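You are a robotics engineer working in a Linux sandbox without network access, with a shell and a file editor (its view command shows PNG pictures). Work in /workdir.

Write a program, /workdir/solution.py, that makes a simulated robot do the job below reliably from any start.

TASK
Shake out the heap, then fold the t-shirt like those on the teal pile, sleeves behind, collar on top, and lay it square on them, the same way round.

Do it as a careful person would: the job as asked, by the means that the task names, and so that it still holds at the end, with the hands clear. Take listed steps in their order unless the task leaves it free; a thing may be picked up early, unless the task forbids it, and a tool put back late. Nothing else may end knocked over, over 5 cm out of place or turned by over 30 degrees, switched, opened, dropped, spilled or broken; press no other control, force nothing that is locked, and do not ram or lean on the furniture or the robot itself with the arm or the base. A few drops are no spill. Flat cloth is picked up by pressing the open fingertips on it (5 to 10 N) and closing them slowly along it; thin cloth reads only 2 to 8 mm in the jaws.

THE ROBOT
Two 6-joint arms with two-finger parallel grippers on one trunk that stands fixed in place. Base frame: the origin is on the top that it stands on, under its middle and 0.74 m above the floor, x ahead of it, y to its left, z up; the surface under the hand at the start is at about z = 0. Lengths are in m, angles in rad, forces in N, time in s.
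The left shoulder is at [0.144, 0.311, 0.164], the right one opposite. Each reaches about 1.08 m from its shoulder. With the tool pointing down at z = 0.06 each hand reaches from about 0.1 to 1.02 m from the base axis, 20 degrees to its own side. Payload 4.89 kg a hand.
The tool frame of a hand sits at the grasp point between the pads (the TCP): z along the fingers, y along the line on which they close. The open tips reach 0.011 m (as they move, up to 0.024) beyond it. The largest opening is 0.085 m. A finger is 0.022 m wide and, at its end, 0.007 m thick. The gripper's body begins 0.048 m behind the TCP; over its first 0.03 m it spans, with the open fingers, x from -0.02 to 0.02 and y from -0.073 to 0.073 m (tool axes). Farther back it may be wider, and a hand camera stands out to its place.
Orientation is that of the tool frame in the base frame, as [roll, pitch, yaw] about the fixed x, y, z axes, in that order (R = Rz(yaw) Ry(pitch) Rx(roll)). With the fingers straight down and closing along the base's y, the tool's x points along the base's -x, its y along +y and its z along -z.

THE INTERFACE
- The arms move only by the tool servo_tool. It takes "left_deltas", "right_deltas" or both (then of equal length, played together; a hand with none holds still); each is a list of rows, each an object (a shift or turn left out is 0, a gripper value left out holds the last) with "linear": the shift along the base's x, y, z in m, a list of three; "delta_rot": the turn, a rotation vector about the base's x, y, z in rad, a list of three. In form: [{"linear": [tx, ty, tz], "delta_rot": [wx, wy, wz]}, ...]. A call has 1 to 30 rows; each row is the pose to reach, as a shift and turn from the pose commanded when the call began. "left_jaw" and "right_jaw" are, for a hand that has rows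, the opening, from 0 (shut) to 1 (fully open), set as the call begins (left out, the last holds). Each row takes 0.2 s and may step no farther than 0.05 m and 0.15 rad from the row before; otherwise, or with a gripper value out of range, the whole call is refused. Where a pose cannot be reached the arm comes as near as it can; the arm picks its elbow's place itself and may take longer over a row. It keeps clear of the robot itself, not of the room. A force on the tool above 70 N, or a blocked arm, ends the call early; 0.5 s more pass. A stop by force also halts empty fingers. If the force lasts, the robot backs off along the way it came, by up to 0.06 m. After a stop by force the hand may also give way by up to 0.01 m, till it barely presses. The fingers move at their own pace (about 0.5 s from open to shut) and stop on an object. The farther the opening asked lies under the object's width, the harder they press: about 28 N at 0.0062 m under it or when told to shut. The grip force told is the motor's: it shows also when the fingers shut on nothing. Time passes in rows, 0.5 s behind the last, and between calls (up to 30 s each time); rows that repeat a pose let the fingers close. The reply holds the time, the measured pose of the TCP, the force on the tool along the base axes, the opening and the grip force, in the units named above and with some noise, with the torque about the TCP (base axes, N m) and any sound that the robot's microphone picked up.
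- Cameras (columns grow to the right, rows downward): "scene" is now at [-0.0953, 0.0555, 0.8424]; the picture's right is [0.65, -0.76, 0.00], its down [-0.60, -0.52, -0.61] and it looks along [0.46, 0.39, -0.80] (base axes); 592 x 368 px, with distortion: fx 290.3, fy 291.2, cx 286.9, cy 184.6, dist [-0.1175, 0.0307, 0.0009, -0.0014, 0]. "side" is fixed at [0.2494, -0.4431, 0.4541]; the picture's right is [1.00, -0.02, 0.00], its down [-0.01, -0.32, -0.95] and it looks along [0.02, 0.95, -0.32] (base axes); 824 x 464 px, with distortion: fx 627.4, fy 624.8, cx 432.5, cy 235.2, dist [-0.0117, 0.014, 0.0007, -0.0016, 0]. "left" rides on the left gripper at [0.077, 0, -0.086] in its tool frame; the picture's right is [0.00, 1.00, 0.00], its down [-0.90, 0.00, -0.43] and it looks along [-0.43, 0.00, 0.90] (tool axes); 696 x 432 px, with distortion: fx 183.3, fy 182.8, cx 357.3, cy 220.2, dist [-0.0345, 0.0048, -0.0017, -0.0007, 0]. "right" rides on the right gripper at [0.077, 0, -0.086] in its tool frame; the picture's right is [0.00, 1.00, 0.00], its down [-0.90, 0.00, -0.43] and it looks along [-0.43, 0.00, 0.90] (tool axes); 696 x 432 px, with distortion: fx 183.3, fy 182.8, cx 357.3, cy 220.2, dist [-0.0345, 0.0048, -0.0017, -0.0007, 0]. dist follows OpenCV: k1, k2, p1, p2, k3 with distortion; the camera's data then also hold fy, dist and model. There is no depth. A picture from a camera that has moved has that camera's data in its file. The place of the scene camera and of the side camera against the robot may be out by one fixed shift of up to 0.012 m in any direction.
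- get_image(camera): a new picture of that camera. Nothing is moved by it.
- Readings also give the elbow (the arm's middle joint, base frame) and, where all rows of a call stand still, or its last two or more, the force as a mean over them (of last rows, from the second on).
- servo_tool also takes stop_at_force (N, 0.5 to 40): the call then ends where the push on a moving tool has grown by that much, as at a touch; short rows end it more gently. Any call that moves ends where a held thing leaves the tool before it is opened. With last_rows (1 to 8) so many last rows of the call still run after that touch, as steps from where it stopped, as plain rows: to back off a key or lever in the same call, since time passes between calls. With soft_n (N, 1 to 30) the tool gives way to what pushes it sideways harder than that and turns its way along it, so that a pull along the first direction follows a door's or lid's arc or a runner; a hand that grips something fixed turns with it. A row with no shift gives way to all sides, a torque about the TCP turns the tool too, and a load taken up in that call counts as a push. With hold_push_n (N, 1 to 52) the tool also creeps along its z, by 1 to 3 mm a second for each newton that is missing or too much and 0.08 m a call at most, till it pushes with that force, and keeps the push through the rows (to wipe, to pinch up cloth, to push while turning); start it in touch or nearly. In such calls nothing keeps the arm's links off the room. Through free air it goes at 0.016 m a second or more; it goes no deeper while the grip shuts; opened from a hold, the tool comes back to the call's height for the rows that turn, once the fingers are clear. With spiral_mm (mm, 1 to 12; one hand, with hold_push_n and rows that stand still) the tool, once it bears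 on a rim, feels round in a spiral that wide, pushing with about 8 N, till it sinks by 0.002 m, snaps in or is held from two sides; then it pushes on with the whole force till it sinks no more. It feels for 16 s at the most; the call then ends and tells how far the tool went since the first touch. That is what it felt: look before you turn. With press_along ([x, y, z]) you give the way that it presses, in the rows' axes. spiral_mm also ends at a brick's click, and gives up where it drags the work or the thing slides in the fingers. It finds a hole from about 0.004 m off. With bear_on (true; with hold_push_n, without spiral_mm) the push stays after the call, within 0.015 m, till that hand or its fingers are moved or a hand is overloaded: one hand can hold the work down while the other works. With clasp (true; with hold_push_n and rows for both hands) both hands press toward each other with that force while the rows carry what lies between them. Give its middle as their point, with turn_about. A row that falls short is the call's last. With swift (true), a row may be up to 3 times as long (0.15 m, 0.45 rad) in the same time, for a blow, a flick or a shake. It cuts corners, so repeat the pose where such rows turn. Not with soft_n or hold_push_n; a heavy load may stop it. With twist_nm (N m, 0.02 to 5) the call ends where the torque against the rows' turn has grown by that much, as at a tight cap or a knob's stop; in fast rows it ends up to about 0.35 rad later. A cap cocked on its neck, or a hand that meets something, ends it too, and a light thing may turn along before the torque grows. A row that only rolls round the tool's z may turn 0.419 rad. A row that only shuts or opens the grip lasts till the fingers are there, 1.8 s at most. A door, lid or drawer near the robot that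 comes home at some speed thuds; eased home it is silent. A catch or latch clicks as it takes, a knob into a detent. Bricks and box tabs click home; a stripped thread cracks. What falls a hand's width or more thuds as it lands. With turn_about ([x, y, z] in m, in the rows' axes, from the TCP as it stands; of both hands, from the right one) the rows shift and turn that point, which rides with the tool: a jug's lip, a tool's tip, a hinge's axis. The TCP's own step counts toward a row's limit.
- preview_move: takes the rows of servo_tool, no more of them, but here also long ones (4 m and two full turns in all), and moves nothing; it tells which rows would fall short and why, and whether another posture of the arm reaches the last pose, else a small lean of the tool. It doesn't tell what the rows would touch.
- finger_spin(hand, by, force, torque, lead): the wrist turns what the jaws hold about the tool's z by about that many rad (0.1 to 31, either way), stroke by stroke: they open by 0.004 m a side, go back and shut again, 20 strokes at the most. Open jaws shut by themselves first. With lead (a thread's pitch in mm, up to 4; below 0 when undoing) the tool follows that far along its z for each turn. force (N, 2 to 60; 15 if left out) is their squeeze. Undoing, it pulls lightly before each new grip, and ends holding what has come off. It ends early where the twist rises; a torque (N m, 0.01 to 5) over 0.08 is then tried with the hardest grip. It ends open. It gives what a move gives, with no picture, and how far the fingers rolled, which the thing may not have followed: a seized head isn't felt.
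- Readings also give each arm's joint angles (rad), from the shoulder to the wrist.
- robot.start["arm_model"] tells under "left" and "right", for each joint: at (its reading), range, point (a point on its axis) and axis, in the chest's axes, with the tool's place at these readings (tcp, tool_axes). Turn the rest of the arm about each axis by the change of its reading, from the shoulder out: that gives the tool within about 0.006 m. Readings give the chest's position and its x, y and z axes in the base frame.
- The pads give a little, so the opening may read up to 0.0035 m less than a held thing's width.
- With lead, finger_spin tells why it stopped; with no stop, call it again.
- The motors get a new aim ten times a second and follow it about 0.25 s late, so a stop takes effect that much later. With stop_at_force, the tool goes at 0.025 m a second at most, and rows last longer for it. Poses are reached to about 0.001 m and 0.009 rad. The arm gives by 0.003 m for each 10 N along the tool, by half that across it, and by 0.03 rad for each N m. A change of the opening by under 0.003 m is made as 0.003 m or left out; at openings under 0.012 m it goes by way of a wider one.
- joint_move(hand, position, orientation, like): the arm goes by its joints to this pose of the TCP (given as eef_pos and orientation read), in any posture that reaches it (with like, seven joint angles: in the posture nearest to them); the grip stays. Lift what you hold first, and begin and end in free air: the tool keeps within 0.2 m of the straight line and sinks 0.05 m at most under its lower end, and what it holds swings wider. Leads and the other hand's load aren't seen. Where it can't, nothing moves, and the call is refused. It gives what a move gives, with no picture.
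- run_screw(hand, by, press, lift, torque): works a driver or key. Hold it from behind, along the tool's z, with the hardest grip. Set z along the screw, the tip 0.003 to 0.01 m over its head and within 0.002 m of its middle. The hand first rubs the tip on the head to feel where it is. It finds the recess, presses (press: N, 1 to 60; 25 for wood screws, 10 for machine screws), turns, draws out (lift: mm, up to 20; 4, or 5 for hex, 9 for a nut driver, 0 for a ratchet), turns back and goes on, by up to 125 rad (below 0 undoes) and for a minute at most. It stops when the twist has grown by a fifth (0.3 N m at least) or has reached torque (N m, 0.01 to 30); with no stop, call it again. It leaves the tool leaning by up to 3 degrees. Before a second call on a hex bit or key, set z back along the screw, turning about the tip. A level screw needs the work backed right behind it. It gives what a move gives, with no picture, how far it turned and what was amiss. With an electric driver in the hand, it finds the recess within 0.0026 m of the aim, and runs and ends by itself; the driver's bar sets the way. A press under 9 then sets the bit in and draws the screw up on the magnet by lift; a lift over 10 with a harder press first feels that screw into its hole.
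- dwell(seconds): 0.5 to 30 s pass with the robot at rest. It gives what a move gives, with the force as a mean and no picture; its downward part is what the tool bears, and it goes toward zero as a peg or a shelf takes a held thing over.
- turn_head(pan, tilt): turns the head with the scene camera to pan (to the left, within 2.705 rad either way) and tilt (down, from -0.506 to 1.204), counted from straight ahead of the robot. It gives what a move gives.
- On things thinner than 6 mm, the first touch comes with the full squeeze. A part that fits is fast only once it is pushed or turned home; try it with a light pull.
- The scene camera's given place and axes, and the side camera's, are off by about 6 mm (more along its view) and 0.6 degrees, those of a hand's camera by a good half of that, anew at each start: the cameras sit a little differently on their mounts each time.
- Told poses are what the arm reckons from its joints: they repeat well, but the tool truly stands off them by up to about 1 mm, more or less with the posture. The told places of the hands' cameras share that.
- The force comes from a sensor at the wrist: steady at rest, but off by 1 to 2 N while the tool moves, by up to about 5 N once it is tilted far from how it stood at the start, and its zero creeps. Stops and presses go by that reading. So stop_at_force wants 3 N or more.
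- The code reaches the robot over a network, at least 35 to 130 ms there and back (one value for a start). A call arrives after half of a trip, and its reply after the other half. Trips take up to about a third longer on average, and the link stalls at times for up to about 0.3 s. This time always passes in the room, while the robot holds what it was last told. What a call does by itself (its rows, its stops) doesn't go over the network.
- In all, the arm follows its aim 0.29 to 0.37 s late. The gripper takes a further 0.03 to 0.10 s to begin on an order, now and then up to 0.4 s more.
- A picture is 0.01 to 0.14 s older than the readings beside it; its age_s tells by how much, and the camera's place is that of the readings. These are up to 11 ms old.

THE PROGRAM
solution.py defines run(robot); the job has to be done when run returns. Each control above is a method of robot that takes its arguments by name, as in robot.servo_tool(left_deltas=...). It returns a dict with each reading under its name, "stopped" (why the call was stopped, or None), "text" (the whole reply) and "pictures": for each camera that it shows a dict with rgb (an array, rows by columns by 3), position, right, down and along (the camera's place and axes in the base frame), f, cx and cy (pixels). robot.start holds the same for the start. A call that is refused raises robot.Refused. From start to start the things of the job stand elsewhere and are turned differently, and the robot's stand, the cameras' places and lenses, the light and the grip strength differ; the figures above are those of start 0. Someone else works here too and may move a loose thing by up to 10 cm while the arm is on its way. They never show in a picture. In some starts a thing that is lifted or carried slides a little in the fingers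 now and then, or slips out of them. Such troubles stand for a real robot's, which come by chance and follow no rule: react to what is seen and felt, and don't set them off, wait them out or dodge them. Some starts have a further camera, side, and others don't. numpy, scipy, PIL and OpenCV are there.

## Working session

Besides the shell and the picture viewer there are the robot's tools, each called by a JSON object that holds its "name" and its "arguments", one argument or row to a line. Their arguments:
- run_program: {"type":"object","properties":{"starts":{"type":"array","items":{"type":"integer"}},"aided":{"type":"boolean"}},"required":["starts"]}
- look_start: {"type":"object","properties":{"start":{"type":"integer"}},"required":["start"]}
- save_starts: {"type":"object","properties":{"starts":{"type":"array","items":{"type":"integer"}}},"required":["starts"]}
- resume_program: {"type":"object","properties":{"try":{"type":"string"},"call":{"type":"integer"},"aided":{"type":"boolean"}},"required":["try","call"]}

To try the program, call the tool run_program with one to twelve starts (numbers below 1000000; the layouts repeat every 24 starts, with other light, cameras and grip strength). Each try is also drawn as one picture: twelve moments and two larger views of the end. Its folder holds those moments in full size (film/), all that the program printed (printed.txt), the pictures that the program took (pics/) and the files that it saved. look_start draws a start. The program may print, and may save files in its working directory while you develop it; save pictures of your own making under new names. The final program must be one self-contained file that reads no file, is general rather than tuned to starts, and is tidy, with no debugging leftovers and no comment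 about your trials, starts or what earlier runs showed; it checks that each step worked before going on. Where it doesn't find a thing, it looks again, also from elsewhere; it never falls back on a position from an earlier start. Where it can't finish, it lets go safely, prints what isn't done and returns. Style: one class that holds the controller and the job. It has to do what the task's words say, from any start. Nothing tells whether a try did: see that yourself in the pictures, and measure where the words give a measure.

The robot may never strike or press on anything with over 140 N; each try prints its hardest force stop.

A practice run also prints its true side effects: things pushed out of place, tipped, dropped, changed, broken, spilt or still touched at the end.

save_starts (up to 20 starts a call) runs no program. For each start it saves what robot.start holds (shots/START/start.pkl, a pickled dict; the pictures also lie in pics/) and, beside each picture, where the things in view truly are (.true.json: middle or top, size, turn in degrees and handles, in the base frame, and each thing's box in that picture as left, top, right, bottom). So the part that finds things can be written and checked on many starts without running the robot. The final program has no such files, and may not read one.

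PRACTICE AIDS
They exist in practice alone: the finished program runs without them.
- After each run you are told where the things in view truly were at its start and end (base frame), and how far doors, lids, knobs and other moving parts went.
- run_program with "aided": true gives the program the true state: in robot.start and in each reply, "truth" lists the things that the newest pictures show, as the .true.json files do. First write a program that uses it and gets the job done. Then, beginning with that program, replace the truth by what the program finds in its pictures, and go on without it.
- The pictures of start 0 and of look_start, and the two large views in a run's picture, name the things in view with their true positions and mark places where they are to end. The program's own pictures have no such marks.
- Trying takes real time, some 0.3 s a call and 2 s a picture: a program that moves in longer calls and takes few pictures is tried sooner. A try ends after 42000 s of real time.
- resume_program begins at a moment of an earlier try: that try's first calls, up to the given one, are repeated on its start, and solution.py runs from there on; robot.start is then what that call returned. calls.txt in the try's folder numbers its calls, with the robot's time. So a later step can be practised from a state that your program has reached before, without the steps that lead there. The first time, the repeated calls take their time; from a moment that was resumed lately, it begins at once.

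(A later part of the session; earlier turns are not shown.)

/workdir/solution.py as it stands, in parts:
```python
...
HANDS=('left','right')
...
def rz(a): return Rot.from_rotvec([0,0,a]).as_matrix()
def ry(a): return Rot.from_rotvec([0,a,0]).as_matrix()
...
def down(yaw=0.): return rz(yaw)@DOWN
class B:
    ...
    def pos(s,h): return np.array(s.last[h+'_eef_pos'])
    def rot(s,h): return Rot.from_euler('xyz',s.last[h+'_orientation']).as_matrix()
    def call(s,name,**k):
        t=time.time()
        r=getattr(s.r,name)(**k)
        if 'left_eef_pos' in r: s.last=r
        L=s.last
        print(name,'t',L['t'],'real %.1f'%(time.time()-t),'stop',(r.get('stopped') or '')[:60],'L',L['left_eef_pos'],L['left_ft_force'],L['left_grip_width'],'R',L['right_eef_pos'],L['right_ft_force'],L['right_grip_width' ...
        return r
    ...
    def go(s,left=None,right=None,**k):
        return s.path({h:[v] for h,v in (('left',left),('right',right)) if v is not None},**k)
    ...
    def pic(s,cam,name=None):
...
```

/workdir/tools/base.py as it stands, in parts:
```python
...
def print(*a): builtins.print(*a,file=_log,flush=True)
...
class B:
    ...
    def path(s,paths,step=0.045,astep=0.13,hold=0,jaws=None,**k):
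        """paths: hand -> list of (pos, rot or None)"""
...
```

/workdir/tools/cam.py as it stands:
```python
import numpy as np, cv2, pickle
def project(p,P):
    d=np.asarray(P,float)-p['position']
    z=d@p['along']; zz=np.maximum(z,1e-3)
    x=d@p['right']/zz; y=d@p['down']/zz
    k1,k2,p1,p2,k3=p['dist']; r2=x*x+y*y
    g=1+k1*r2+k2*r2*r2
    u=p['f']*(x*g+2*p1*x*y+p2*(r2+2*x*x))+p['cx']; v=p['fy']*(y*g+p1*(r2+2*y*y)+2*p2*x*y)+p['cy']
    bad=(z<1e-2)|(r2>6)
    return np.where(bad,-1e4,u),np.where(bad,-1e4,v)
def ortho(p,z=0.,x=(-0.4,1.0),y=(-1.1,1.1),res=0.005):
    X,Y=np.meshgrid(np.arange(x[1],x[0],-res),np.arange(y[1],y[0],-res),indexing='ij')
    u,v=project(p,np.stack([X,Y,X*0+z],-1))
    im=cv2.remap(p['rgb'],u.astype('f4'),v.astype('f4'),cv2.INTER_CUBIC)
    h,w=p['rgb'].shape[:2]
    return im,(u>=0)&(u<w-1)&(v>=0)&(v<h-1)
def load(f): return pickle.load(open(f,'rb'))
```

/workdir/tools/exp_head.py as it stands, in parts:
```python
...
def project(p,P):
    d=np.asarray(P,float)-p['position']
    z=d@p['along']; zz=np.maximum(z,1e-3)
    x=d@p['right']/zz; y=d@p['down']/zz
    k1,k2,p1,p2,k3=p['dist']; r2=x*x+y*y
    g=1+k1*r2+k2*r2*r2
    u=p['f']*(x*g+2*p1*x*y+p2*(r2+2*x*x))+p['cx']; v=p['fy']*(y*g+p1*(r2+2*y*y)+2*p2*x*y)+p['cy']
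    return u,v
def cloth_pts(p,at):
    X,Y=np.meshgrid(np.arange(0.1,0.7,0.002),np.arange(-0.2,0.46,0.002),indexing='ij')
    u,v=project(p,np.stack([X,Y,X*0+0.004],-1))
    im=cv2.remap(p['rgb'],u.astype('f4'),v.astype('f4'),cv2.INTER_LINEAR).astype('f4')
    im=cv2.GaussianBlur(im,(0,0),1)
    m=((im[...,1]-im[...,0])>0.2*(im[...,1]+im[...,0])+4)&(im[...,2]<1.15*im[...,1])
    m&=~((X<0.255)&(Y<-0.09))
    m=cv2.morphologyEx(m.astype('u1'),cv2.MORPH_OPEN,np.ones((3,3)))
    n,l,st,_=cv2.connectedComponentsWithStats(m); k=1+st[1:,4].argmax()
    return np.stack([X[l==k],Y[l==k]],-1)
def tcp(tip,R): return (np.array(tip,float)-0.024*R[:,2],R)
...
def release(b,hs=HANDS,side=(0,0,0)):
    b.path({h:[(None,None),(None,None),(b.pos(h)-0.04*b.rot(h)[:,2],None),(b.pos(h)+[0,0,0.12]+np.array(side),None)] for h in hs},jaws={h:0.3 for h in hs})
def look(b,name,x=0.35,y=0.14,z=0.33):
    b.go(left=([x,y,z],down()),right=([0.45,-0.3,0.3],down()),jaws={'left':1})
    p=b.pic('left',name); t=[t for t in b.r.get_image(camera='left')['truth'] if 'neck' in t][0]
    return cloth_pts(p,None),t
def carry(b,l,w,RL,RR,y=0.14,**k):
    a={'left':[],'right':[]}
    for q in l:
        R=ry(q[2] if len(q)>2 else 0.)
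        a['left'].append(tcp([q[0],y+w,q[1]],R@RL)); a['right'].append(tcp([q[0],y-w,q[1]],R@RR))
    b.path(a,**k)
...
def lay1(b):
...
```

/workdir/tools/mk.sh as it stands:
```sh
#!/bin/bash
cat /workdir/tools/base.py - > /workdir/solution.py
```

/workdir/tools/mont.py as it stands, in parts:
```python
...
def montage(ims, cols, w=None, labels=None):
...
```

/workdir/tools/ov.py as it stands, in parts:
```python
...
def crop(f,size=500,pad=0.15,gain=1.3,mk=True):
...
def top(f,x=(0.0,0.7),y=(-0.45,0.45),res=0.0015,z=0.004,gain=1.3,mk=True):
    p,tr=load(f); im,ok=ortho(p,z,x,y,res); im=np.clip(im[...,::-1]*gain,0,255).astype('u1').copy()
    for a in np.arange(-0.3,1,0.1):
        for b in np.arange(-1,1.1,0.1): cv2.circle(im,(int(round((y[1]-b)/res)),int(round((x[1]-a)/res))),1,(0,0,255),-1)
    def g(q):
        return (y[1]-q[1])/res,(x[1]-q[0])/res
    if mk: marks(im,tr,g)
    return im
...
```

View /workdir/view/a.png

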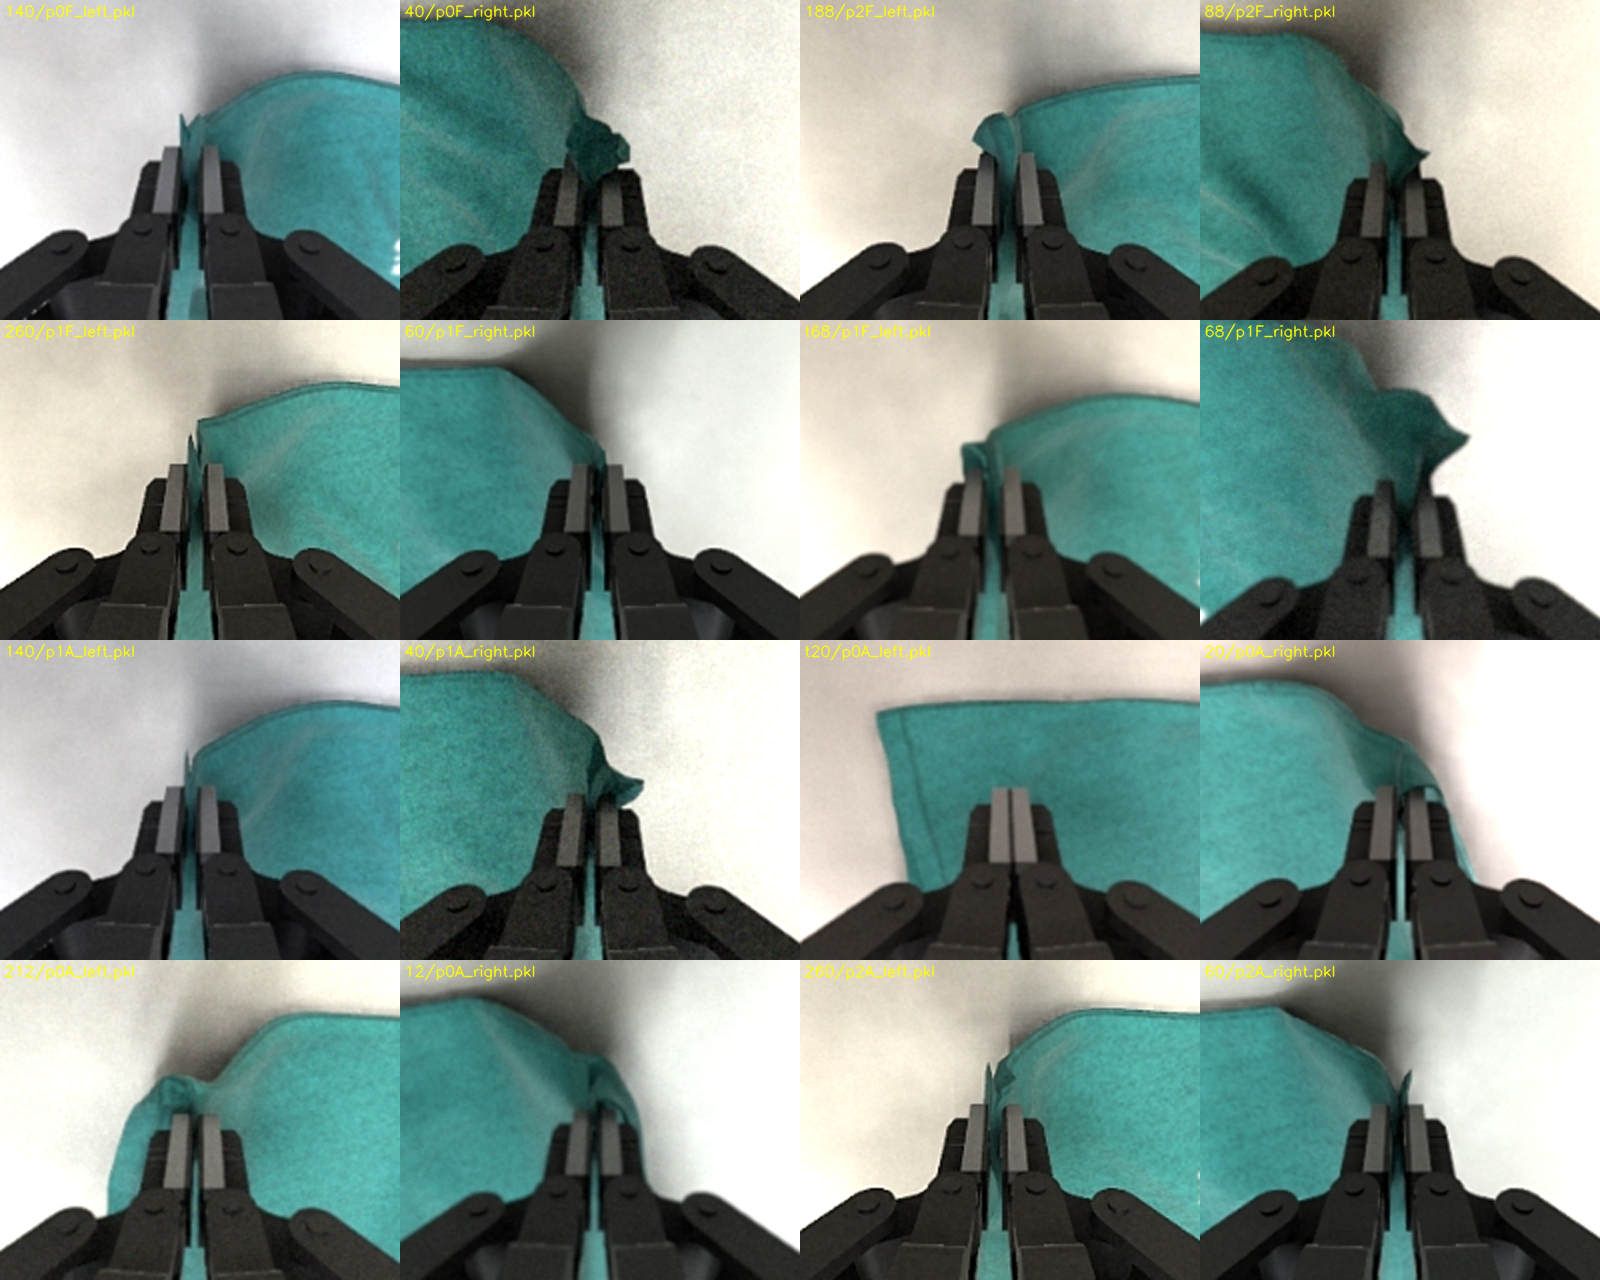

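```bash
cd /workdir; cat > tools/kin.py <<'E'
import numpy as np
M=np.array([1.,-1,1])
def chain(hand,P,R):
    """P (...,3), R (...,3,3) -> joints, frames"""
    P=np.asarray(P,float); x,y,z=R[...,0],R[...,1],R[...,2]
    if hand=='right': P=P*M; x=x*M; z=z*M; y=-y*M
    S=np.array([0.06,0.42,0.164]); W=P-0.242*z; d=W-S
    r=np.hypot(d[...,0],d[...,1]); az=np.arctan2(d[...,1],d[...,0])+np.arcsin(np.clip(0.134/r,-1,1))
    o=np.zeros_like(az); u=np.stack([np.cos(az),np.sin(az),o],-1); v=np.stack([-np.sin(az),np.cos(az),o],-1); up=np.array([0,0,1.])
    a=np.cross(z,v); n=np.linalg.norm(a,axis=-1); a=a/np.maximum(n,1e-6)[...,None]
    W2=W-0.1*a; du=((W2-S)*u).sum(-1); dz=W2[...,2]-S[2]; L=np.hypot(du,dz)
    c=(L*L-0.425**2-0.392**2)/(2*0.425*0.392); q3=np.arccos(np.clip(c,-1,1))
    q2=np.arctan2(du,dz)-np.arctan2(0.392*np.sin(q3),0.425+0.392*np.cos(q3))
    phi=np.pi/2-np.arctan2(a[...,2],(a*u).sum(-1))
    q4=q2+q3+np.pi/2-phi; q5=np.arccos(np.clip((z*v).sum(-1),-1,1))
    q6=np.arctan2(-(a*y).sum(-1),-(a*x).sum(-1))
    E=S+0.425*(np.sin(q2)[...,None]*u+np.cos(q2)[...,None]*up); K=W2+0.134*v
    pts=[];rad=[]
    def add(p,r): pts.append(p); rad.append(r)
    for k in (0.08,0.145): add(S-k*v,0.062)
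    for k in (0.2,0.4,0.6,0.8): add(S+k*(E-S)-0.138*v,0.05)
    for k in (0.145,0.08,0.02): add(E-k*v,0.062)
    for k in (0.2,0.4,0.6,0.8): add(E+k*(K-E)-0.007*v,0.042)
    for k in (-0.01,0.06): add(K-k*v,0.045)
    for k in (-0.015,0.045): add(W2+k*a,0.045)
    for k in (-0.255,-0.2,-0.15,-0.105): add(P+k*z,0.045)
    for s in (-1,1):
        add(P-0.07*z+s*0.035*y,0.032); add(P-0.025*z+s*0.04*y,0.02)
        add(P-0.1*z+0.08*x+s*0.02*y,0.028)
    pts=np.stack(pts,-2)
    if hand=='right': pts=pts*M
    return np.stack([-az,q2,q3,q4,q5,q6],-1),pts,np.array(rad)
E
python3 - <<'E'
import sys,pickle; sys.path.insert(0,'tools')
from kin import *; from ov import *
from scipy.spatial.transform import Rotation as Rot
np.set_printoptions(precision=3,suppress=True)
ims=[]
for i in (0,3,13,19):
    s=pickle.load(open('shots/%d/start.pkl'%i,'rb'))
    for cam in ('scene','side','left','right')[:2] if i in(0,3) else ('left',) if i==13 else ('right',):
        p=s['pictures'][cam]; k=800/p['rgb'].shape[1]; im=cv2.resize(np.clip(p['rgb'][...,::-1]*1.4,0,255).astype('u1'),None,fx=k,fy=k)
        for h in ('left','right'):
            q,pts,rad=chain(h,np.array(s[h+'_eef_pos']),Rot.from_euler('xyz',s[h+'_orientation']).as_matrix())
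            if cam=='scene': print(q,s[h+'_joint angles'])
            if h==cam: continue
            u,v=project(p,pts); d=(pts-p['position'])@p['along']
            for a,b,r,dd in zip(u,v,rad,d):
                if dd>0.08: cv2.circle(im,(int(a*k),int(b*k)),int(r/dd*p['f']*k),(0,0,255),1)
        ims.append(im)
cv2.imwrite('view/a.png',montage(ims,2,800,['']*6))
E
```

```text
[-0.657 -0.406  1.957  1.55   1.571 -0.656] [-0.658, -0.407, 0.0, 1.957, 1.55, 1.571, -0.656]
[0.644 0.299 1.382 1.681 1.57  0.644] [0.644, 0.3, 0.0, 1.382, 1.681, 1.573, 0.644]
[0.691 0.353 1.151 1.505 1.572 0.69 ] [0.691, 0.351, 0.0, 1.154, 1.506, 1.569, 0.691]
[-0.682 -0.154  1.749  1.596  1.57  -0.681] [-0.681, -0.154, 0.0, 1.749, 1.595, 1.571, -0.682]
```

View /workdir/view/a.png

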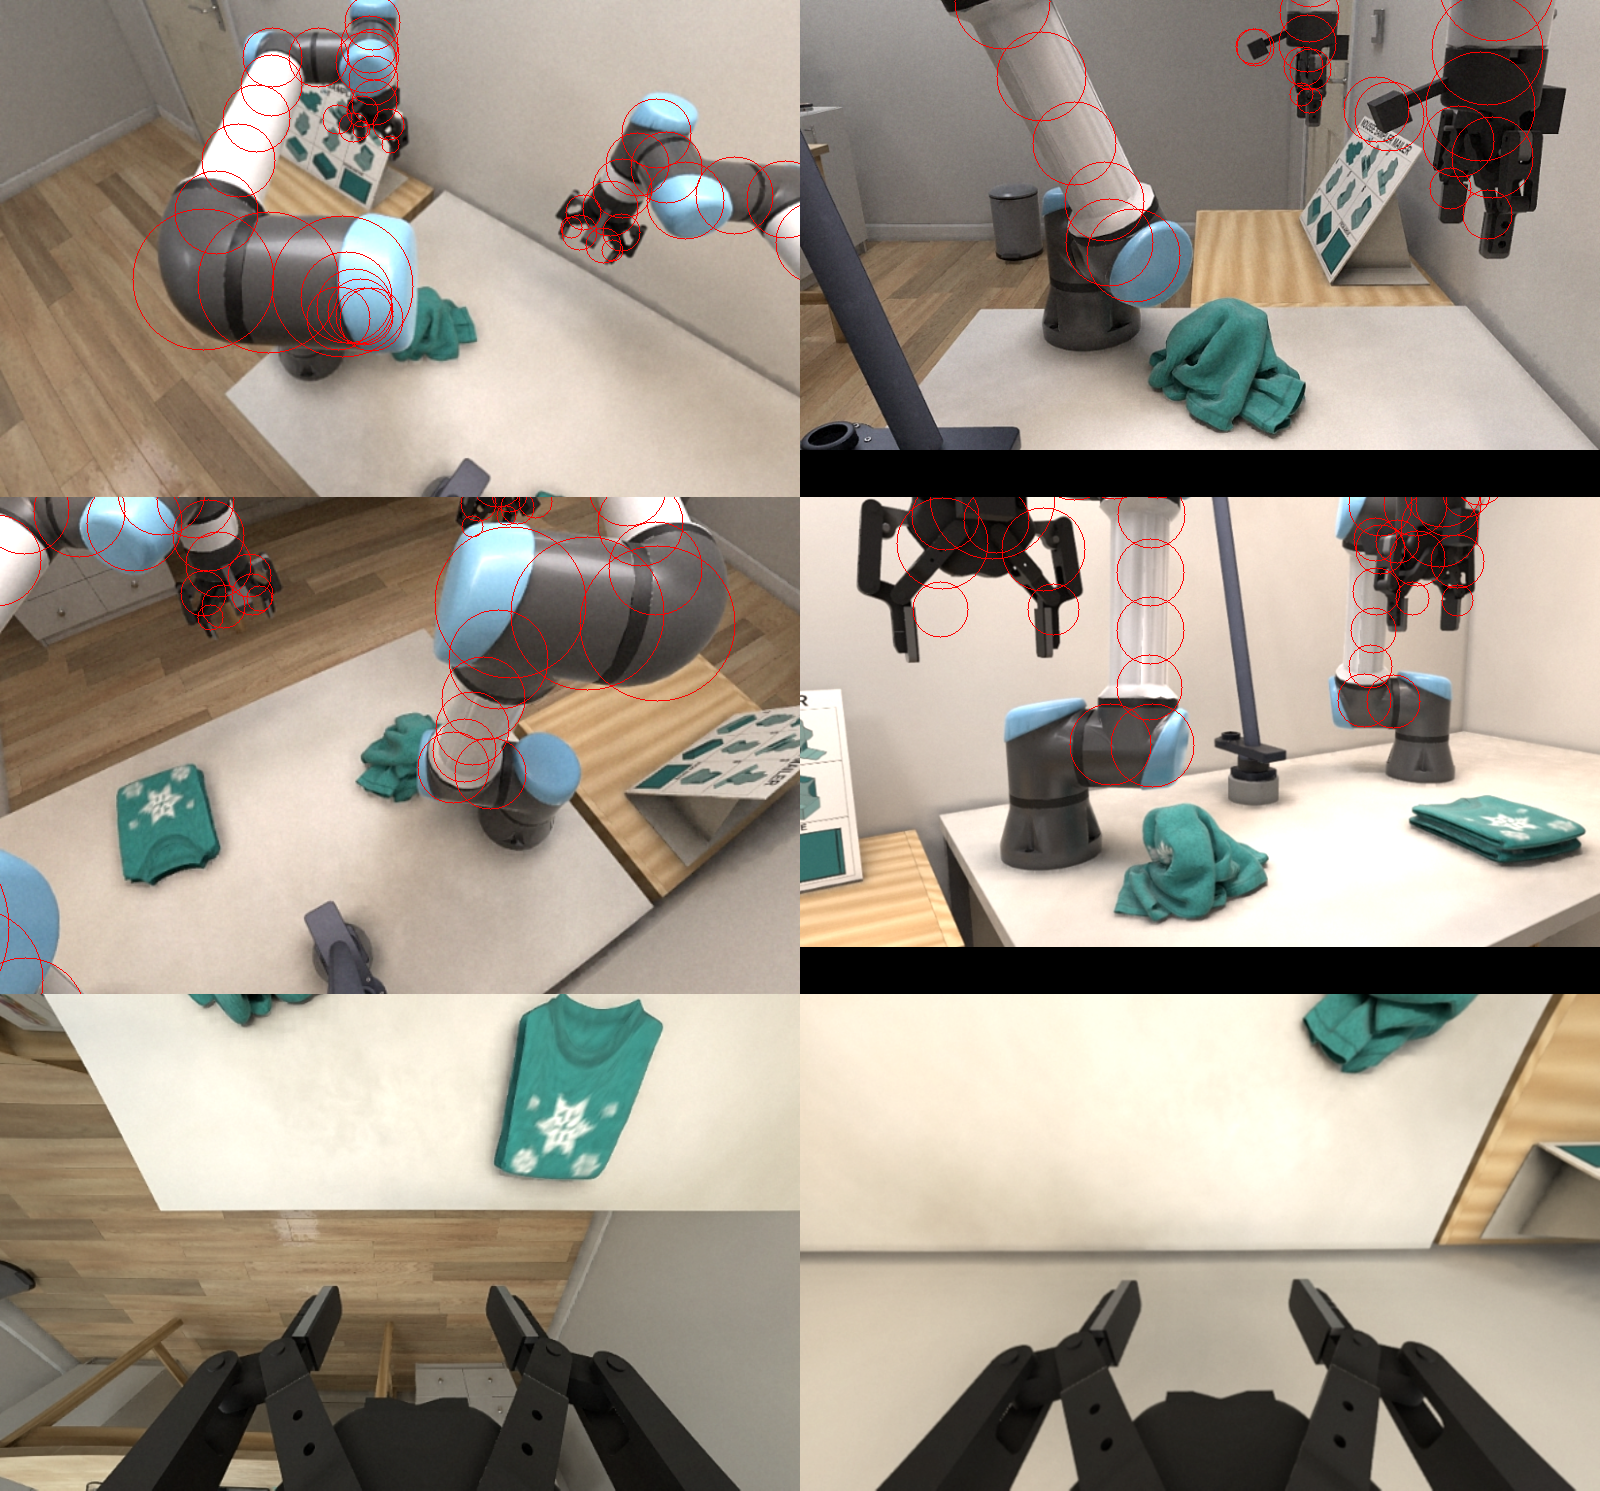

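```bash
cd /workdir
cat > tools/exp3.py <<'E'
G={}
def easy(h,tip,R):
    for t in (0,0.15,-0.15,0.3,-0.3,0.45,-0.45,0.6,-0.6):
        Q=R@ry(t); P=np.array(tip)-0.024*Q[:,2]; q,_,_=chain(h,P,Q); W=P-0.242*Q[:,2]
        if q[2]<2.65 and np.hypot(W[0]-0.06,abs(W[1])-0.42)>0.19 and 0.5<q[4]<2.6: return Q
    return R
def grab(b,pts,inw):
    todo=dict(pts); out={}
    for i in range(3):
        T={h:(np.array(p)+0.006*i*np.array(inw[h]),easy(h,[p[0],p[1],0.],R)) for h,(p,R) in todo.items()}
        if i: b.path({h:[(b.pos(h)+[0,0,0.03],None)] for h in T},jaws={h:0.7 for h in T})
        b.path({h:[tcp([*p,0.07],R),tcp([*p,0.008+0.011*abs(R[2,0])],R)] for h,(p,R) in T.items()},jaws={h:0.7 for h in T})
        for j in (0.5,0.33,0.17,0.):
            kw={}
            for h in T: kw[h+'_deltas']=[{}]; kw[h+'_jaw']=j
            if j or not G['quick']: kw.update(hold_push_n=7.,press_along=[0,0,-1])
            b.call('servo_tool',**kw)
        print('PINCH',i,G['quick'],{h:(b.last[h+'_grip_width'],round(T[h][1][2,0],2)) for h in T})
        todo={h:pts[h] for h in T if b.last[h+'_grip_width']<0.001}
        if not todo: break
def wipe(b,d,hs=HANDS):
    kw={}
    for h in hs: kw[h+'_deltas']=[{}]; kw[h+'_jaw']=0.25
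    b.call('servo_tool',hold_push_n=3.,press_along=[0,0,-1],**kw)
    b.path({h:[(b.pos(h)+np.r_[d,0],None)] for h in hs},step=0.01,hold_push_n=3.,press_along=[0,0,-1])
    b.path({h:[(b.pos(h)+[0,0,0.12],None)] for h in hs})
def unpinch(b,hs=HANDS):
    kw={}
    for h in hs: kw[h+'_deltas']=[{}]*3
    b.call('servo_tool',hold_push_n=4.,press_along=[0,0,-1],**kw)
    for h in hs: kw[h+'_deltas']=[{}]; kw[h+'_jaw']=0.55
    b.call('servo_tool',hold_push_n=4.,press_along=[0,0,-1],**kw)
    b.path({h:[(b.pos(h)+[0,0,0.12],None)] for h in hs})
def fold(b,pts,o,n,short):
    R0=down(np.arctan2(n[1],n[0])-np.sign(n[1])*np.pi/2); ax=np.cross([0,0,1],[-n[0],-n[1],0])
    grab(b,{h:(p,R0) for h,p in pts.items()},{h:-n for h in pts})
    paths={}
    for h,p in pts.items():
        r=(p-o)@n; l=[]; R1=b.rot(h)
        for a in np.linspace(0,np.pi,9)[1:]:
            R=Rot.from_rotvec(ax*0.6*a/np.pi).as_matrix()@R1
            rr=r-short[h]*a/np.pi
            l.append(tcp(np.r_[p-r*n+rr*np.cos(a)*n,0.003+0.75*r*np.sin(a)+0.012*a/np.pi],R))
        paths[h]=l
    b.path(paths); release(b)
RL=down(-np.pi/2); RR=down(np.pi/2); Y=0.12
def lay2(b,across):
    P,t=look(b,'a_lay1'); c=np.array(t['own_corners'])[:2,:2]; c=c[np.argsort(-c[:,1])]
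    e=(c[0]-c[1])/np.linalg.norm(c[0]-c[1]); f=np.array([e[1],-e[0]]); T=rz(np.arctan2(f[1],f[0]))
    b.go(left=([0.35,0.28,0.15],down()),right=([0.35,-0.06,0.15],down()))
    if across:
        A=C=down(); R=T@ry(-0.5)@down(); grab(b,{'left':(c[0]-0.02*e+0.016*f,R),'right':(c[1]+0.02*e+0.016*f,R)},{'left':-e,'right':e})
    else:
        A,C=RL,RR; grab(b,{'left':(c[0]-0.018*e+0.02*f,T@RL),'right':(c[1]+0.018*e+0.02*f,T@RR)},{'left':f,'right':f})
    w=np.linalg.norm(b.pos('left')-b.pos('right'))/2+0.003
    carry(b,[(0.42,0.25),(0.36,0.48,0.2)],w,A,C,y=Y)
    b.pic('side','b_hang')
    carry(b,[(0.13,0.49,0.6),(0.13,0.43,0.6),(0.28,0.27,0.4),(0.47,0.10,0.2),(0.57,0.03,0.1),(0.61,0.012,0.)],w,A,C,y=Y)
    release(b)
def sides(b):
    for sg in (1,-1):
        P,t=look(b,'c_side%d'%(1-sg),x=0.4)
        if sg==1:
            c=np.array(t['own_corners'])[:2,:2]; c=c[np.argsort(-c[:,1])]; m=c.mean(0); nk=np.array(t['neck'][:2])
            u=(m-nk)/np.linalg.norm(m-nk); e=np.array([-u[1],u[0]])
        n=sg*e; s=(P-m)@n; a=(P-m)@u
        k=np.argmax(s-0.3*a); sl=P[k]+0.012*u-0.024*n
        k=np.argmax(s+a); hm=P[k]-0.018*u-0.02*n
        if sg==1: b.go(left=([0.33,0.3,0.25],down()),right=([0.55,0.0,0.25],down())); pts={'left':sl,'right':hm}; sh={'left':0.012,'right':0.005}
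        else: b.go(left=([0.55,0.14,0.25],down()),right=([0.31,-0.1,0.25],down())); pts={'left':hm,'right':sl}; sh={'right':0.012,'left':0.005}
        fold(b,pts,m+0.092*n,n,sh)
    P,t=look(b,'d_strip',x=0.4)
    return P,m,u,e
def endpts(P,m,u,e,sgn,inset,depth):
    s=(P-m)@e; a=(P-m)@u*sgn; out=[]
    near=a>a.max()-0.07
    for sg in (1,-1):
        y=(s[near]*sg).max()-inset; k=np.abs(s*sg-y)<0.004
        out.append(m+sg*y*e+sgn*(a[k].max()-depth)*u)
    return out
def axis(P):
    m=P.mean(0); (_,_),(w,h),an=cv2.minAreaRect((P*1000).astype('f4')); an=np.radians((an+45)%90-45)
    u=np.array([np.cos(an),np.sin(an)]); return m,u,np.array([-u[1],u[0]])
def take(b,P,sgn,across=False,tilt=0.):
    m,u,e=axis(P); T=rz(np.arctan2(u[1],u[0]))
    pl,pr=endpts(P,m,u,e,sgn,0.02 if across else 0.018,0.016 if across else 0.02)
    A,C=(down(),down()) if across else (RL,RR)
    b.go(left=([pl[0]+0.05,pl[1]+0.03,0.2],A),right=([pr[0]+0.05,pr[1]-0.03,0.2],C))
    grab(b,{'left':(pl,T@ry(tilt)@A),'right':(pr,T@ry(tilt)@C)},{'left':-e if across else -sgn*u,'right':e if across else -sgn*u})
    return np.linalg.norm(pl-pr)/2+0.002,(pl+pr)/2,A,C
def drape(b,w,A,C,T,end,low=0.02):
    x=end-0.2
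    carry(b,[(end,0.44),(end-0.005,0.39),(end-0.035,0.35),(x-0.015,0.19),(x+0.045,0.18,T*.3),(x+0.105,0.15,T*.6),(x+0.165,0.095,T*.9),(end,low,T)],w,A,C,y=Y)
def run(robot):
    b=B(robot); v=(int(os.getcwd().split('start')[-1])-20)//24%8; print('variant',v); G['quick']=v//2%2
    lay1(b); lay2(b,v%2)
    P,m,u,e=sides(b)
    if v in (0,1,2):
        w,c,A,C=take(b,P,-1,v==2,-0.3 if v==2 else 0.)
        carry(b,[(0.27,0.12),(0.36,0.28),(0.42,0.40),(0.42,0.44)],w,A,C,y=Y,hold=2)
        b.pic('side','e_hang'); drape(b,w,A,C,[0.9,0.,1.0][v],0.42); b.pic('side','f_down')
        wipe(b,[0.04,0]) if v==1 else release(b)
    if v in (3,6):
        w,c,A,C=take(b,P,1)
        carry(b,[(0.55,0.12),(0.45,0.3),(0.4,0.48),(0.63,0.48),(0.63,0.42),(0.48,0.27),(0.3,0.1),(0.2,0.03,0.3),(0.16,0.012,0.5)],w,A,C,y=Y)
        release(b); P,t=look(b,'e_up',x=0.4)
        if v==3:
            w,c,A,C=take(b,P,1)
            carry(b,[(0.55,0.12),(0.45,0.3),(0.42,0.44)],w,A,C,y=Y,hold=2); drape(b,w,A,C,0.,0.42); b.pic('side','f_down'); unpinch(b)
        else:
            m,u,e=axis(P); a=(P-m)@u; s=(P-m)@e; mid=a.max()-0.225; k=np.abs(a-mid)<0.01; T=rz(np.arctan2(u[1],u[0]))
            pl=m+mid*u+(s[k].max()-0.018)*e; pr=m+mid*u+(s[k].min()+0.018)*e; w=np.linalg.norm(pl-pr)/2
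            b.go(left=([pl[0],pl[1]+0.03,0.2],A),right=([pr[0],pr[1]-0.03,0.2],C))
            grab(b,{'left':(pl,T@A),'right':(pr,T@C)},{'left':0*u,'right':0*u})
            carry(b,[(pl[0],0.26),(0.55,0.26),(0.55,0.2),(0.43,0.11),(0.32,0.025,-0.3)],w,A,C,y=Y); b.pic('side','f_down'); release(b)
    if v in (4,5,7):
        w,c,A,C=take(b,P,1); a=(P-m)@u; L=a.max()-a.min(); x0=c[0]; r=(L-0.05)/2
        carry(b,[(x0-r+r*np.cos(a),0.005+0.02*a/np.pi+0.8*r*np.sin(a),-0.15*a/np.pi) for a in np.linspace(0,np.pi,9)[1:]],w,A,C,y=c[1])
        release(b); P,t=look(b,'e_packet',0.3,0.14,0.25)
        if v==5:
            w,c,A,C=take(b,P,1)
            carry(b,[(c[0]-0.06,0.13),(0.3,0.26),(0.55,0.26),(0.55,0.2),(0.43,0.11,-0.3),(0.3,0.025,-0.6)],w,A,C,y=Y); release(b)
            P,t=look(b,'f_packet',0.38,0.14,0.25); w,c,A,C=take(b,P,1)
        else: w,c,A,C=take(b,P,-1,v==7,-0.3 if v==7 else 0.)
        T={4:0.,5:0.,7:1.0}[v]
        carry(b,[(c[0]+(-0.06 if v==5 else 0.06),0.13),(0.36,0.26),(0.22,0.26),(0.22,0.2),(0.33,0.11,T/2),(0.43,0.025,T)],w,A,C,y=Y)
        b.pic('side','f_down')
        wipe(b,[0.04,0]) if v==4 else unpinch(b) if v==5 else release(b)
    look(b,'g_end',0.36,0.12,0.2); b.pic('side','h_end')
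E
cat tools/kin.py tools/exp_head.py tools/exp3.py | tools/mk.sh; sed -i 's/def cloth_pts(p,at):/def cloth_pts(p,at):/; s/np.arange(0.1,0.7,0.002)/np.arange(0.08,0.7,0.002)/; s/(X<0.255)&(Y<-0.09)/(X<0.28-0.45*(-0.15-Y).clip(0))\&(Y<-0.085-0.4*(X-0.13))/' solution.py; grep -n "m&=" solution.py
python3 - <<'E'
import sys; sys.path.insert(0,'tools')
from ov import *
import os; os.chdir('/tmp')
sys.path.insert(0,'/workdir'); import solution as S
p,tr=load('/workdir/runs/016_start44/c_side0.pkl'); P=S.cloth_pts(p,None); print(P.min(0),P.max(0))
c,s=np.cos(np.radians(-25)),np.sin(np.radians(-25))
print([np.array([.125,-.197])+a*.115*np.array([c,s])+b*.095*np.array([-s,c]) for a in(1,-1) for b in (1,-1)])
E
```

```text
130:    m&=~((X<0.28-0.45*(-0.15-Y).clip(0))&(Y<-0.085-0.4*(X-0.13)))
[ 0.25  -0.104] [0.648 0.372]
[array([ 0.269, -0.16 ]), array([ 0.189, -0.332]), array([ 0.061, -0.062]), array([-0.019, -0.234])]
```

```bash
cd /workdir; sed -i 's/(X<0.255)&(Y<-0.09)/(X<0.275)\&(Y<-0.078-0.45*(X-0.13))/; s/np.arange(0.1,0.7,0.002)/np.arange(0.08,0.7,0.002)/' tools/exp_head.py; sed -i 's/; Y=0.12/; Y=0.145/' tools/exp3.py; cat tools/kin.py tools/exp_head.py tools/exp3.py | tools/mk.sh; grep -n "m&=\|Y=0.1" solution.py
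```

```text
130:    m&=~((X<0.275)&(Y<-0.078-0.45*(X-0.13)))
231:RL=down(-np.pi/2); RR=down(np.pi/2); Y=0.145
```

{"name": "run_program", "arguments": {
  "starts": [20,44,68,92,116,140,164,188],
  "aided": true
}}

```text
start 20: the program ran to its end; ended at 139 s after 70 calls; force stops 0; side effects: none; picture: runs/018_start20/film.png
truly, at the start (base frame, m): snowflake t-shirt middle [0.339, 0.298, 0.032], its own corners (two of the hem, then the upper outer ends) [[0.26, 0.29, 0.001], [0.333, 0.301, 0.001], [0.393, 0.201, 0.001], [0.281, 0.372, 0.001]], the middle of its top edge [0.424, 0.278, 0.005], 21% lying open; mailer leaflet middle [0.618, 0.88, 0.113], turned -90.0 degrees
truly, at the end (base frame, m): snowflake t-shirt middle [0.366, 0.139, 0.017], its own corners (two of the hem, then the upper outer ends) [[0.472, 0.143, 0.019], [0.472, 0.103, 0.006], [0.409, 0.139, 0.014], [0.389, 0.146, 0.023]], the middle of its top edge [0.438, 0.145, 0.043], 25% lying open; folded teal t-shirt middle [0.125, -0.197, 0.031], turned -115.0 degrees; folded teal t-shirt middle [0.13, -0.194, 0.01], turned -116.0 degrees

start 44: the program ran to its end; ended at 142 s after 72 calls; force stops 0; side effects: none; picture: runs/018_start44/film.png
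truly, at the start (base frame, m): snowflake t-shirt middle [0.34, 0.297, 0.032], its own corners (two of the hem, then the upper outer ends) [[0.261, 0.289, 0.001], [0.333, 0.301, 0.001], [0.393, 0.201, 0.001], [0.281, 0.372, 0.001]], the middle of its top edge [0.424, 0.278, 0.005], 21% lying open
truly, at the end (base frame, m): snowflake t-shirt middle [0.371, 0.142, 0.014], its own corners (two of the hem, then the upper outer ends) [[0.278, 0.155, 0.009], [0.333, 0.071, 0.002], [0.389, 0.127, 0.031], [0.368, 0.077, 0.022]], the middle of its top edge [0.277, 0.12, 0.02], 28% lying open; folded teal t-shirt middle [0.125, -0.197, 0.031], turned -115.0 degrees; folded teal t-shirt middle [0.13, -0.194, 0.01], turned -116.0 degrees

start 68: the program ran to its end; ended at 143 s after 70 calls; force stops 0; side effects: none; picture: runs/018_start68/film.png
truly, at the start (base frame, m): snowflake t-shirt middle [0.34, 0.297, 0.032], its own corners (two of the hem, then the upper outer ends) [[0.261, 0.289, 0.001], [0.333, 0.301, 0.001], [0.393, 0.201, 0.001], [0.281, 0.372, 0.001]], the middle of its top edge [0.424, 0.278, 0.005], 21% lying open
truly, at the end (base frame, m): snowflake t-shirt middle [0.369, 0.149, 0.014], its own corners (two of the hem, then the upper outer ends) [[0.484, 0.212, 0.002], [0.456, 0.029, 0.015], [0.4, 0.1, 0.011], [0.396, 0.176, 0.008]], the middle of its top edge [0.482, 0.148, 0.002], 31% lying open; folded teal t-shirt middle [0.125, -0.197, 0.031], turned -115.0 degrees; folded teal t-shirt middle [0.13, -0.194, 0.01], turned -116.0 degrees

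start 92: the program ran to its end; ended at 182 s after 83 calls; force stops 0; side effects: none; picture: runs/018_start92/film.png
truly, at the start (base frame, m): snowflake t-shirt middle [0.34, 0.297, 0.032], its own corners (two of the hem, then the upper outer ends) [[0.261, 0.289, 0.001], [0.333, 0.301, 0.001], [0.393, 0.201, 0.001], [0.281, 0.372, 0.001]], the middle of its top edge [0.424, 0.278, 0.005], 21% lying open
truly, at the end (base frame, m): snowflake t-shirt middle [0.326, 0.129, 0.016], its own corners (two of the hem, then the upper outer ends) [[0.449, 0.277, 0.011], [0.221, 0.245, 0.023], [0.343, -0.008, 0.001], [0.3, 0.189, 0.001]], the middle of its top edge [0.366, 0.021, 0.002], 34% lying open; folded teal t-shirt middle [0.125, -0.197, 0.031], turned -115.0 degrees; folded teal t-shirt middle [0.13, -0.194, 0.01], turned -116.0 degrees

start 116: the program ran to its end; ended at 169 s after 81 calls; force stops 0; side effects: none; picture: runs/018_start116/film.png
truly, at the start (base frame, m): snowflake t-shirt middle [0.339, 0.298, 0.032], its own corners (two of the hem, then the upper outer ends) [[0.26, 0.29, 0.001], [0.333, 0.301, 0.001], [0.393, 0.201, 0.001], [0.281, 0.372, 0.001]], the middle of its top edge [0.424, 0.278, 0.005], 21% lying open; mailer leaflet middle [0.618, 0.88, 0.113], turned -90.0 degrees
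truly, at the end (base frame, m): snowflake t-shirt middle [0.366, 0.144, 0.019], its own corners (two of the hem, then the upper outer ends) [[0.472, 0.164, 0.023], [0.443, 0.092, 0.039], [0.328, 0.127, 0.028], [0.341, 0.107, 0.017]], the middle of its top edge [0.253, 0.157, 0.002], 31% lying open; folded teal t-shirt middle [0.125, -0.197, 0.031], turned -115.0 degrees; folded teal t-shirt middle [0.13, -0.194, 0.01], turned -116.0 degrees

start 140: the program ran to its end; ended at 183 s after 92 calls; force stops 0; side effects: none; picture: runs/018_start140/film.png
truly, at the start (base frame, m): snowflake t-shirt middle [0.34, 0.297, 0.032], its own corners (two of the hem, then the upper outer ends) [[0.261, 0.289, 0.001], [0.333, 0.301, 0.001], [0.393, 0.201, 0.001], [0.281, 0.372, 0.001]], the middle of its top edge [0.424, 0.278, 0.005], 21% lying open; mailer leaflet middle [0.619, 0.88, 0.113], turned -90.0 degrees
truly, at the end (base frame, m): snowflake t-shirt middle [0.334, 0.149, 0.014], its own corners (two of the hem, then the upper outer ends) [[0.42, 0.21, 0.007], [0.408, 0.032, 0.007], [0.337, 0.104, 0.005], [0.272, 0.271, 0.001]], the middle of its top edge [0.471, 0.178, 0.002], 37% lying open; folded teal t-shirt middle [0.125, -0.197, 0.031], turned -115.0 degrees; folded teal t-shirt middle [0.13, -0.194, 0.01], turned -116.0 degrees

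start 164: the program ran to its end; ended at 172 s after 92 calls; force stops 0; side effects: none; picture: runs/018_start164/film.png
truly, at the start (base frame, m): snowflake t-shirt middle [0.339, 0.298, 0.032], its own corners (two of the hem, then the upper outer ends) [[0.26, 0.29, 0.001], [0.333, 0.301, 0.001], [0.393, 0.201, 0.001], [0.281, 0.372, 0.001]], the middle of its top edge [0.424, 0.278, 0.005], 21% lying open
truly, at the end (base frame, m): snowflake t-shirt middle [0.303, 0.142, 0.022], its own corners (two of the hem, then the upper outer ends) [[0.196, 0.237, 0.007], [0.24, 0.084, 0.006], [0.258, 0.143, 0.001], [0.306, 0.148, 0.001]], the middle of its top edge [0.436, 0.085, 0.008], 27% lying open; folded teal t-shirt middle [0.125, -0.197, 0.031], turned -115.0 degrees; folded teal t-shirt middle [0.13, -0.194, 0.01], turned -116.0 degrees

start 188: the program ran to its end; ended at 168 s after 85 calls; force stops 0; side effects: none; picture: runs/018_start188/film.png
truly, at the start (base frame, m): snowflake t-shirt middle [0.339, 0.298, 0.032], its own corners (two of the hem, then the upper outer ends) [[0.26, 0.29, 0.001], [0.333, 0.301, 0.001], [0.393, 0.201, 0.001], [0.281, 0.372, 0.001]], the middle of its top edge [0.424, 0.278, 0.005], 21% lying open; mailer leaflet middle [0.618, 0.88, 0.113], turned -90.0 degrees
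truly, at the end (base frame, m): snowflake t-shirt middle [0.367, 0.151, 0.014], its own corners (two of the hem, then the upper outer ends) [[0.447, 0.234, 0.004], [0.411, 0.026, 0.01], [0.349, 0.061, 0.013], [0.424, 0.146, 0.007]], the middle of its top edge [0.435, 0.123, 0.025], 32% lying open; folded teal t-shirt middle [0.125, -0.197, 0.031], turned -115.0 degrees; folded teal t-shirt middle [0.13, -0.194, 0.01], turned -116.0 degrees
```

```bash
cd /workdir; grep PINCH runs/018_*/log.txt | sed 's/np.float64//g; s/runs.018_start//; s/.log.txt:PINCH//' | awk '{printf "%s | ", $0; if (NR%2==0) print ""}' | sed "s/'left'/L/g; s/'right'/R/g"; cat > tools/grid.py <<'E'
import sys,glob,os; sys.path.insert(0,'/workdir/tools')
from ov import *
# grid.py run width spec...  one row per start
ds=sorted(glob.glob('/workdir/runs/'+sys.argv[1]+'*'),key=lambda d:int(d.split('start')[1])); W=int(sys.argv[2])
if 'S' in os.environ: ds=[d for d in ds if d.split('start')[1] in os.environ['S'].split(',')]
X=eval(os.environ.get('X','(0.1,0.7)')); Y=eval(os.environ.get('Y','(-0.16,0.44)'))
ims=[];lab=[]
for d in ds:
    for s in sys.argv[3:]:
        k,n=s.split(':'); f=sorted(sum([glob.glob(d+'/'+m+'*.pkl') for m in n.split(',')],[]))
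        ims.append({'r':raw,'z':tips,'c':lambda f:crop(f,W),'t':lambda f:top(f,x=X,y=Y,res=(Y[1]-Y[0])/W)}[k](f[0]) if f else np.zeros((10,W,3),'u1')); lab.append(d.split('start')[1]+' '+n)
cv2.imwrite('/workdir/view/a.png',montage(ims,int(os.environ.get('C',len(sys.argv)-3)),W,lab))
E
S=20,44,68,92 python3 tools/grid.py 018 320 t:c_side0 t:c_side2 t:d_ t:e_up,e_pack t:g_; cp view/a.png view/b.png; S=116,140,164,188 python3 tools/grid.py 018 320 t:c_side0 t:c_side2 t:d_ t:e_up,e_pack t:g_
```

```text
116 0 0 {L: (0.0043, (0.0)), R: (0.006, (0.0))} | 116 0 0 {L: (0.0032, (0.15)), R: (0.0079, (0.0))} | 
116 0 0 {L: (0.006, (0.0)), R: (0.0076, (0.0))} | 116 0 0 {L: (0.0084, (0.0)), R: (0.0067, (0.0))} | 
116 0 0 {L: (0.0084, (0.15)), R: (0.0076, (0.0))} | 140 0 0 {L: (0.0032, (-0.2)), R: (0.004, (-0.48))} | 
140 0 0 {L: (0.0068, (0.15)), R: (0.004, (0.0))} | 140 0 0 {L: (0.004, (0.0)), R: (0.0024, (0.0))} | 
140 0 0 {L: (0.0068, (0.0)), R: (0.0068, (0.0))} | 140 0 0 {L: (0.0076, (0.0)), R: (0.0072, (0.0))} | 
140 0 0 {L: (0.004, (0.0)), R: (0.0064, (0.0))} | 164 0 1 {L: (0.0035, (0.0)), R: (0.0052, (0.0))} | 
164 0 1 {L: (0.0064, (0.15)), R: (0.0067, (0.0))} | 164 0 1 {L: (0.0061, (0.0)), R: (0.0041, (0.0))} | 
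164 0 1 {L: (0.0084, (0.0)), R: (0.0087, (0.0))} | 164 0 1 {L: (0.0, (0.3)), R: (0.0, (0.0))} | 
164 1 1 {L: (0.0, (0.3)), R: (0.0, (0.0))} | 164 2 1 {L: (0.0, (0.3)), R: (0.0, (0.0))} | 
188 0 1 {L: (0.0003, (-0.2)), R: (0.0024, (-0.48))} | 188 1 1 {L: (0.002, (-0.2))} | 
188 0 1 {L: (0.0053, (0.15)), R: (0.0053, (0.0))} | 188 0 1 {L: (0.0077, (0.0)), R: (0.0048, (0.0))} | 
188 0 1 {L: (0.0041, (0.0)), R: (0.0044, (0.0))} | 188 0 1 {L: (0.0053, (0.15)), R: (0.0027, (-0.3))} | 
20 0 0 {L: (0.0044, (0.0)), R: (0.0065, (0.0))} | 20 0 0 {L: (0.0047, (0.15)), R: (0.004, (0.0))} | 
20 0 0 {L: (0.0072, (0.0)), R: (0.0036, (0.0))} | 20 0 0 {L: (0.0065, (0.15)), R: (0.0072, (0.0))} | 
44 0 0 {L: (0.0028, (-0.2)), R: (0.0048, (-0.48))} | 44 0 0 {L: (0.0032, (0.0)), R: (0.0072, (0.0))} | 
44 0 0 {L: (0.0072, (0.0)), R: (0.002, (0.0))} | 44 0 0 {L: (0.0064, (0.0)), R: (0.0044, (0.0))} | 
68 0 1 {L: (0.0025, (0.0)), R: (0.0025, (0.0))} | 68 0 1 {L: (0.0047, (0.3)), R: (0.0053, (0.0))} | 
68 0 1 {L: (0.0056, (0.0)), R: (0.0053, (0.0))} | 68 0 1 {L: (0.0043, (0.15)), R: (0.0025, (-0.3))} | 
92 0 1 {L: (0.0017, (-0.05)), R: (0.0037, (-0.48))} | 92 0 1 {L: (0.002, (0.3)), R: (0.002, (0.0))} | 
92 0 1 {L: (0.0041, (0.0)), R: (0.0031, (0.0))} | 92 0 1 {L: (0.0037, (0.0)), R: (0.0048, (0.0))} | 
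92 0 1 {L: (0.0048, (0.0)), R: (0.0041, (0.0))} | 
```

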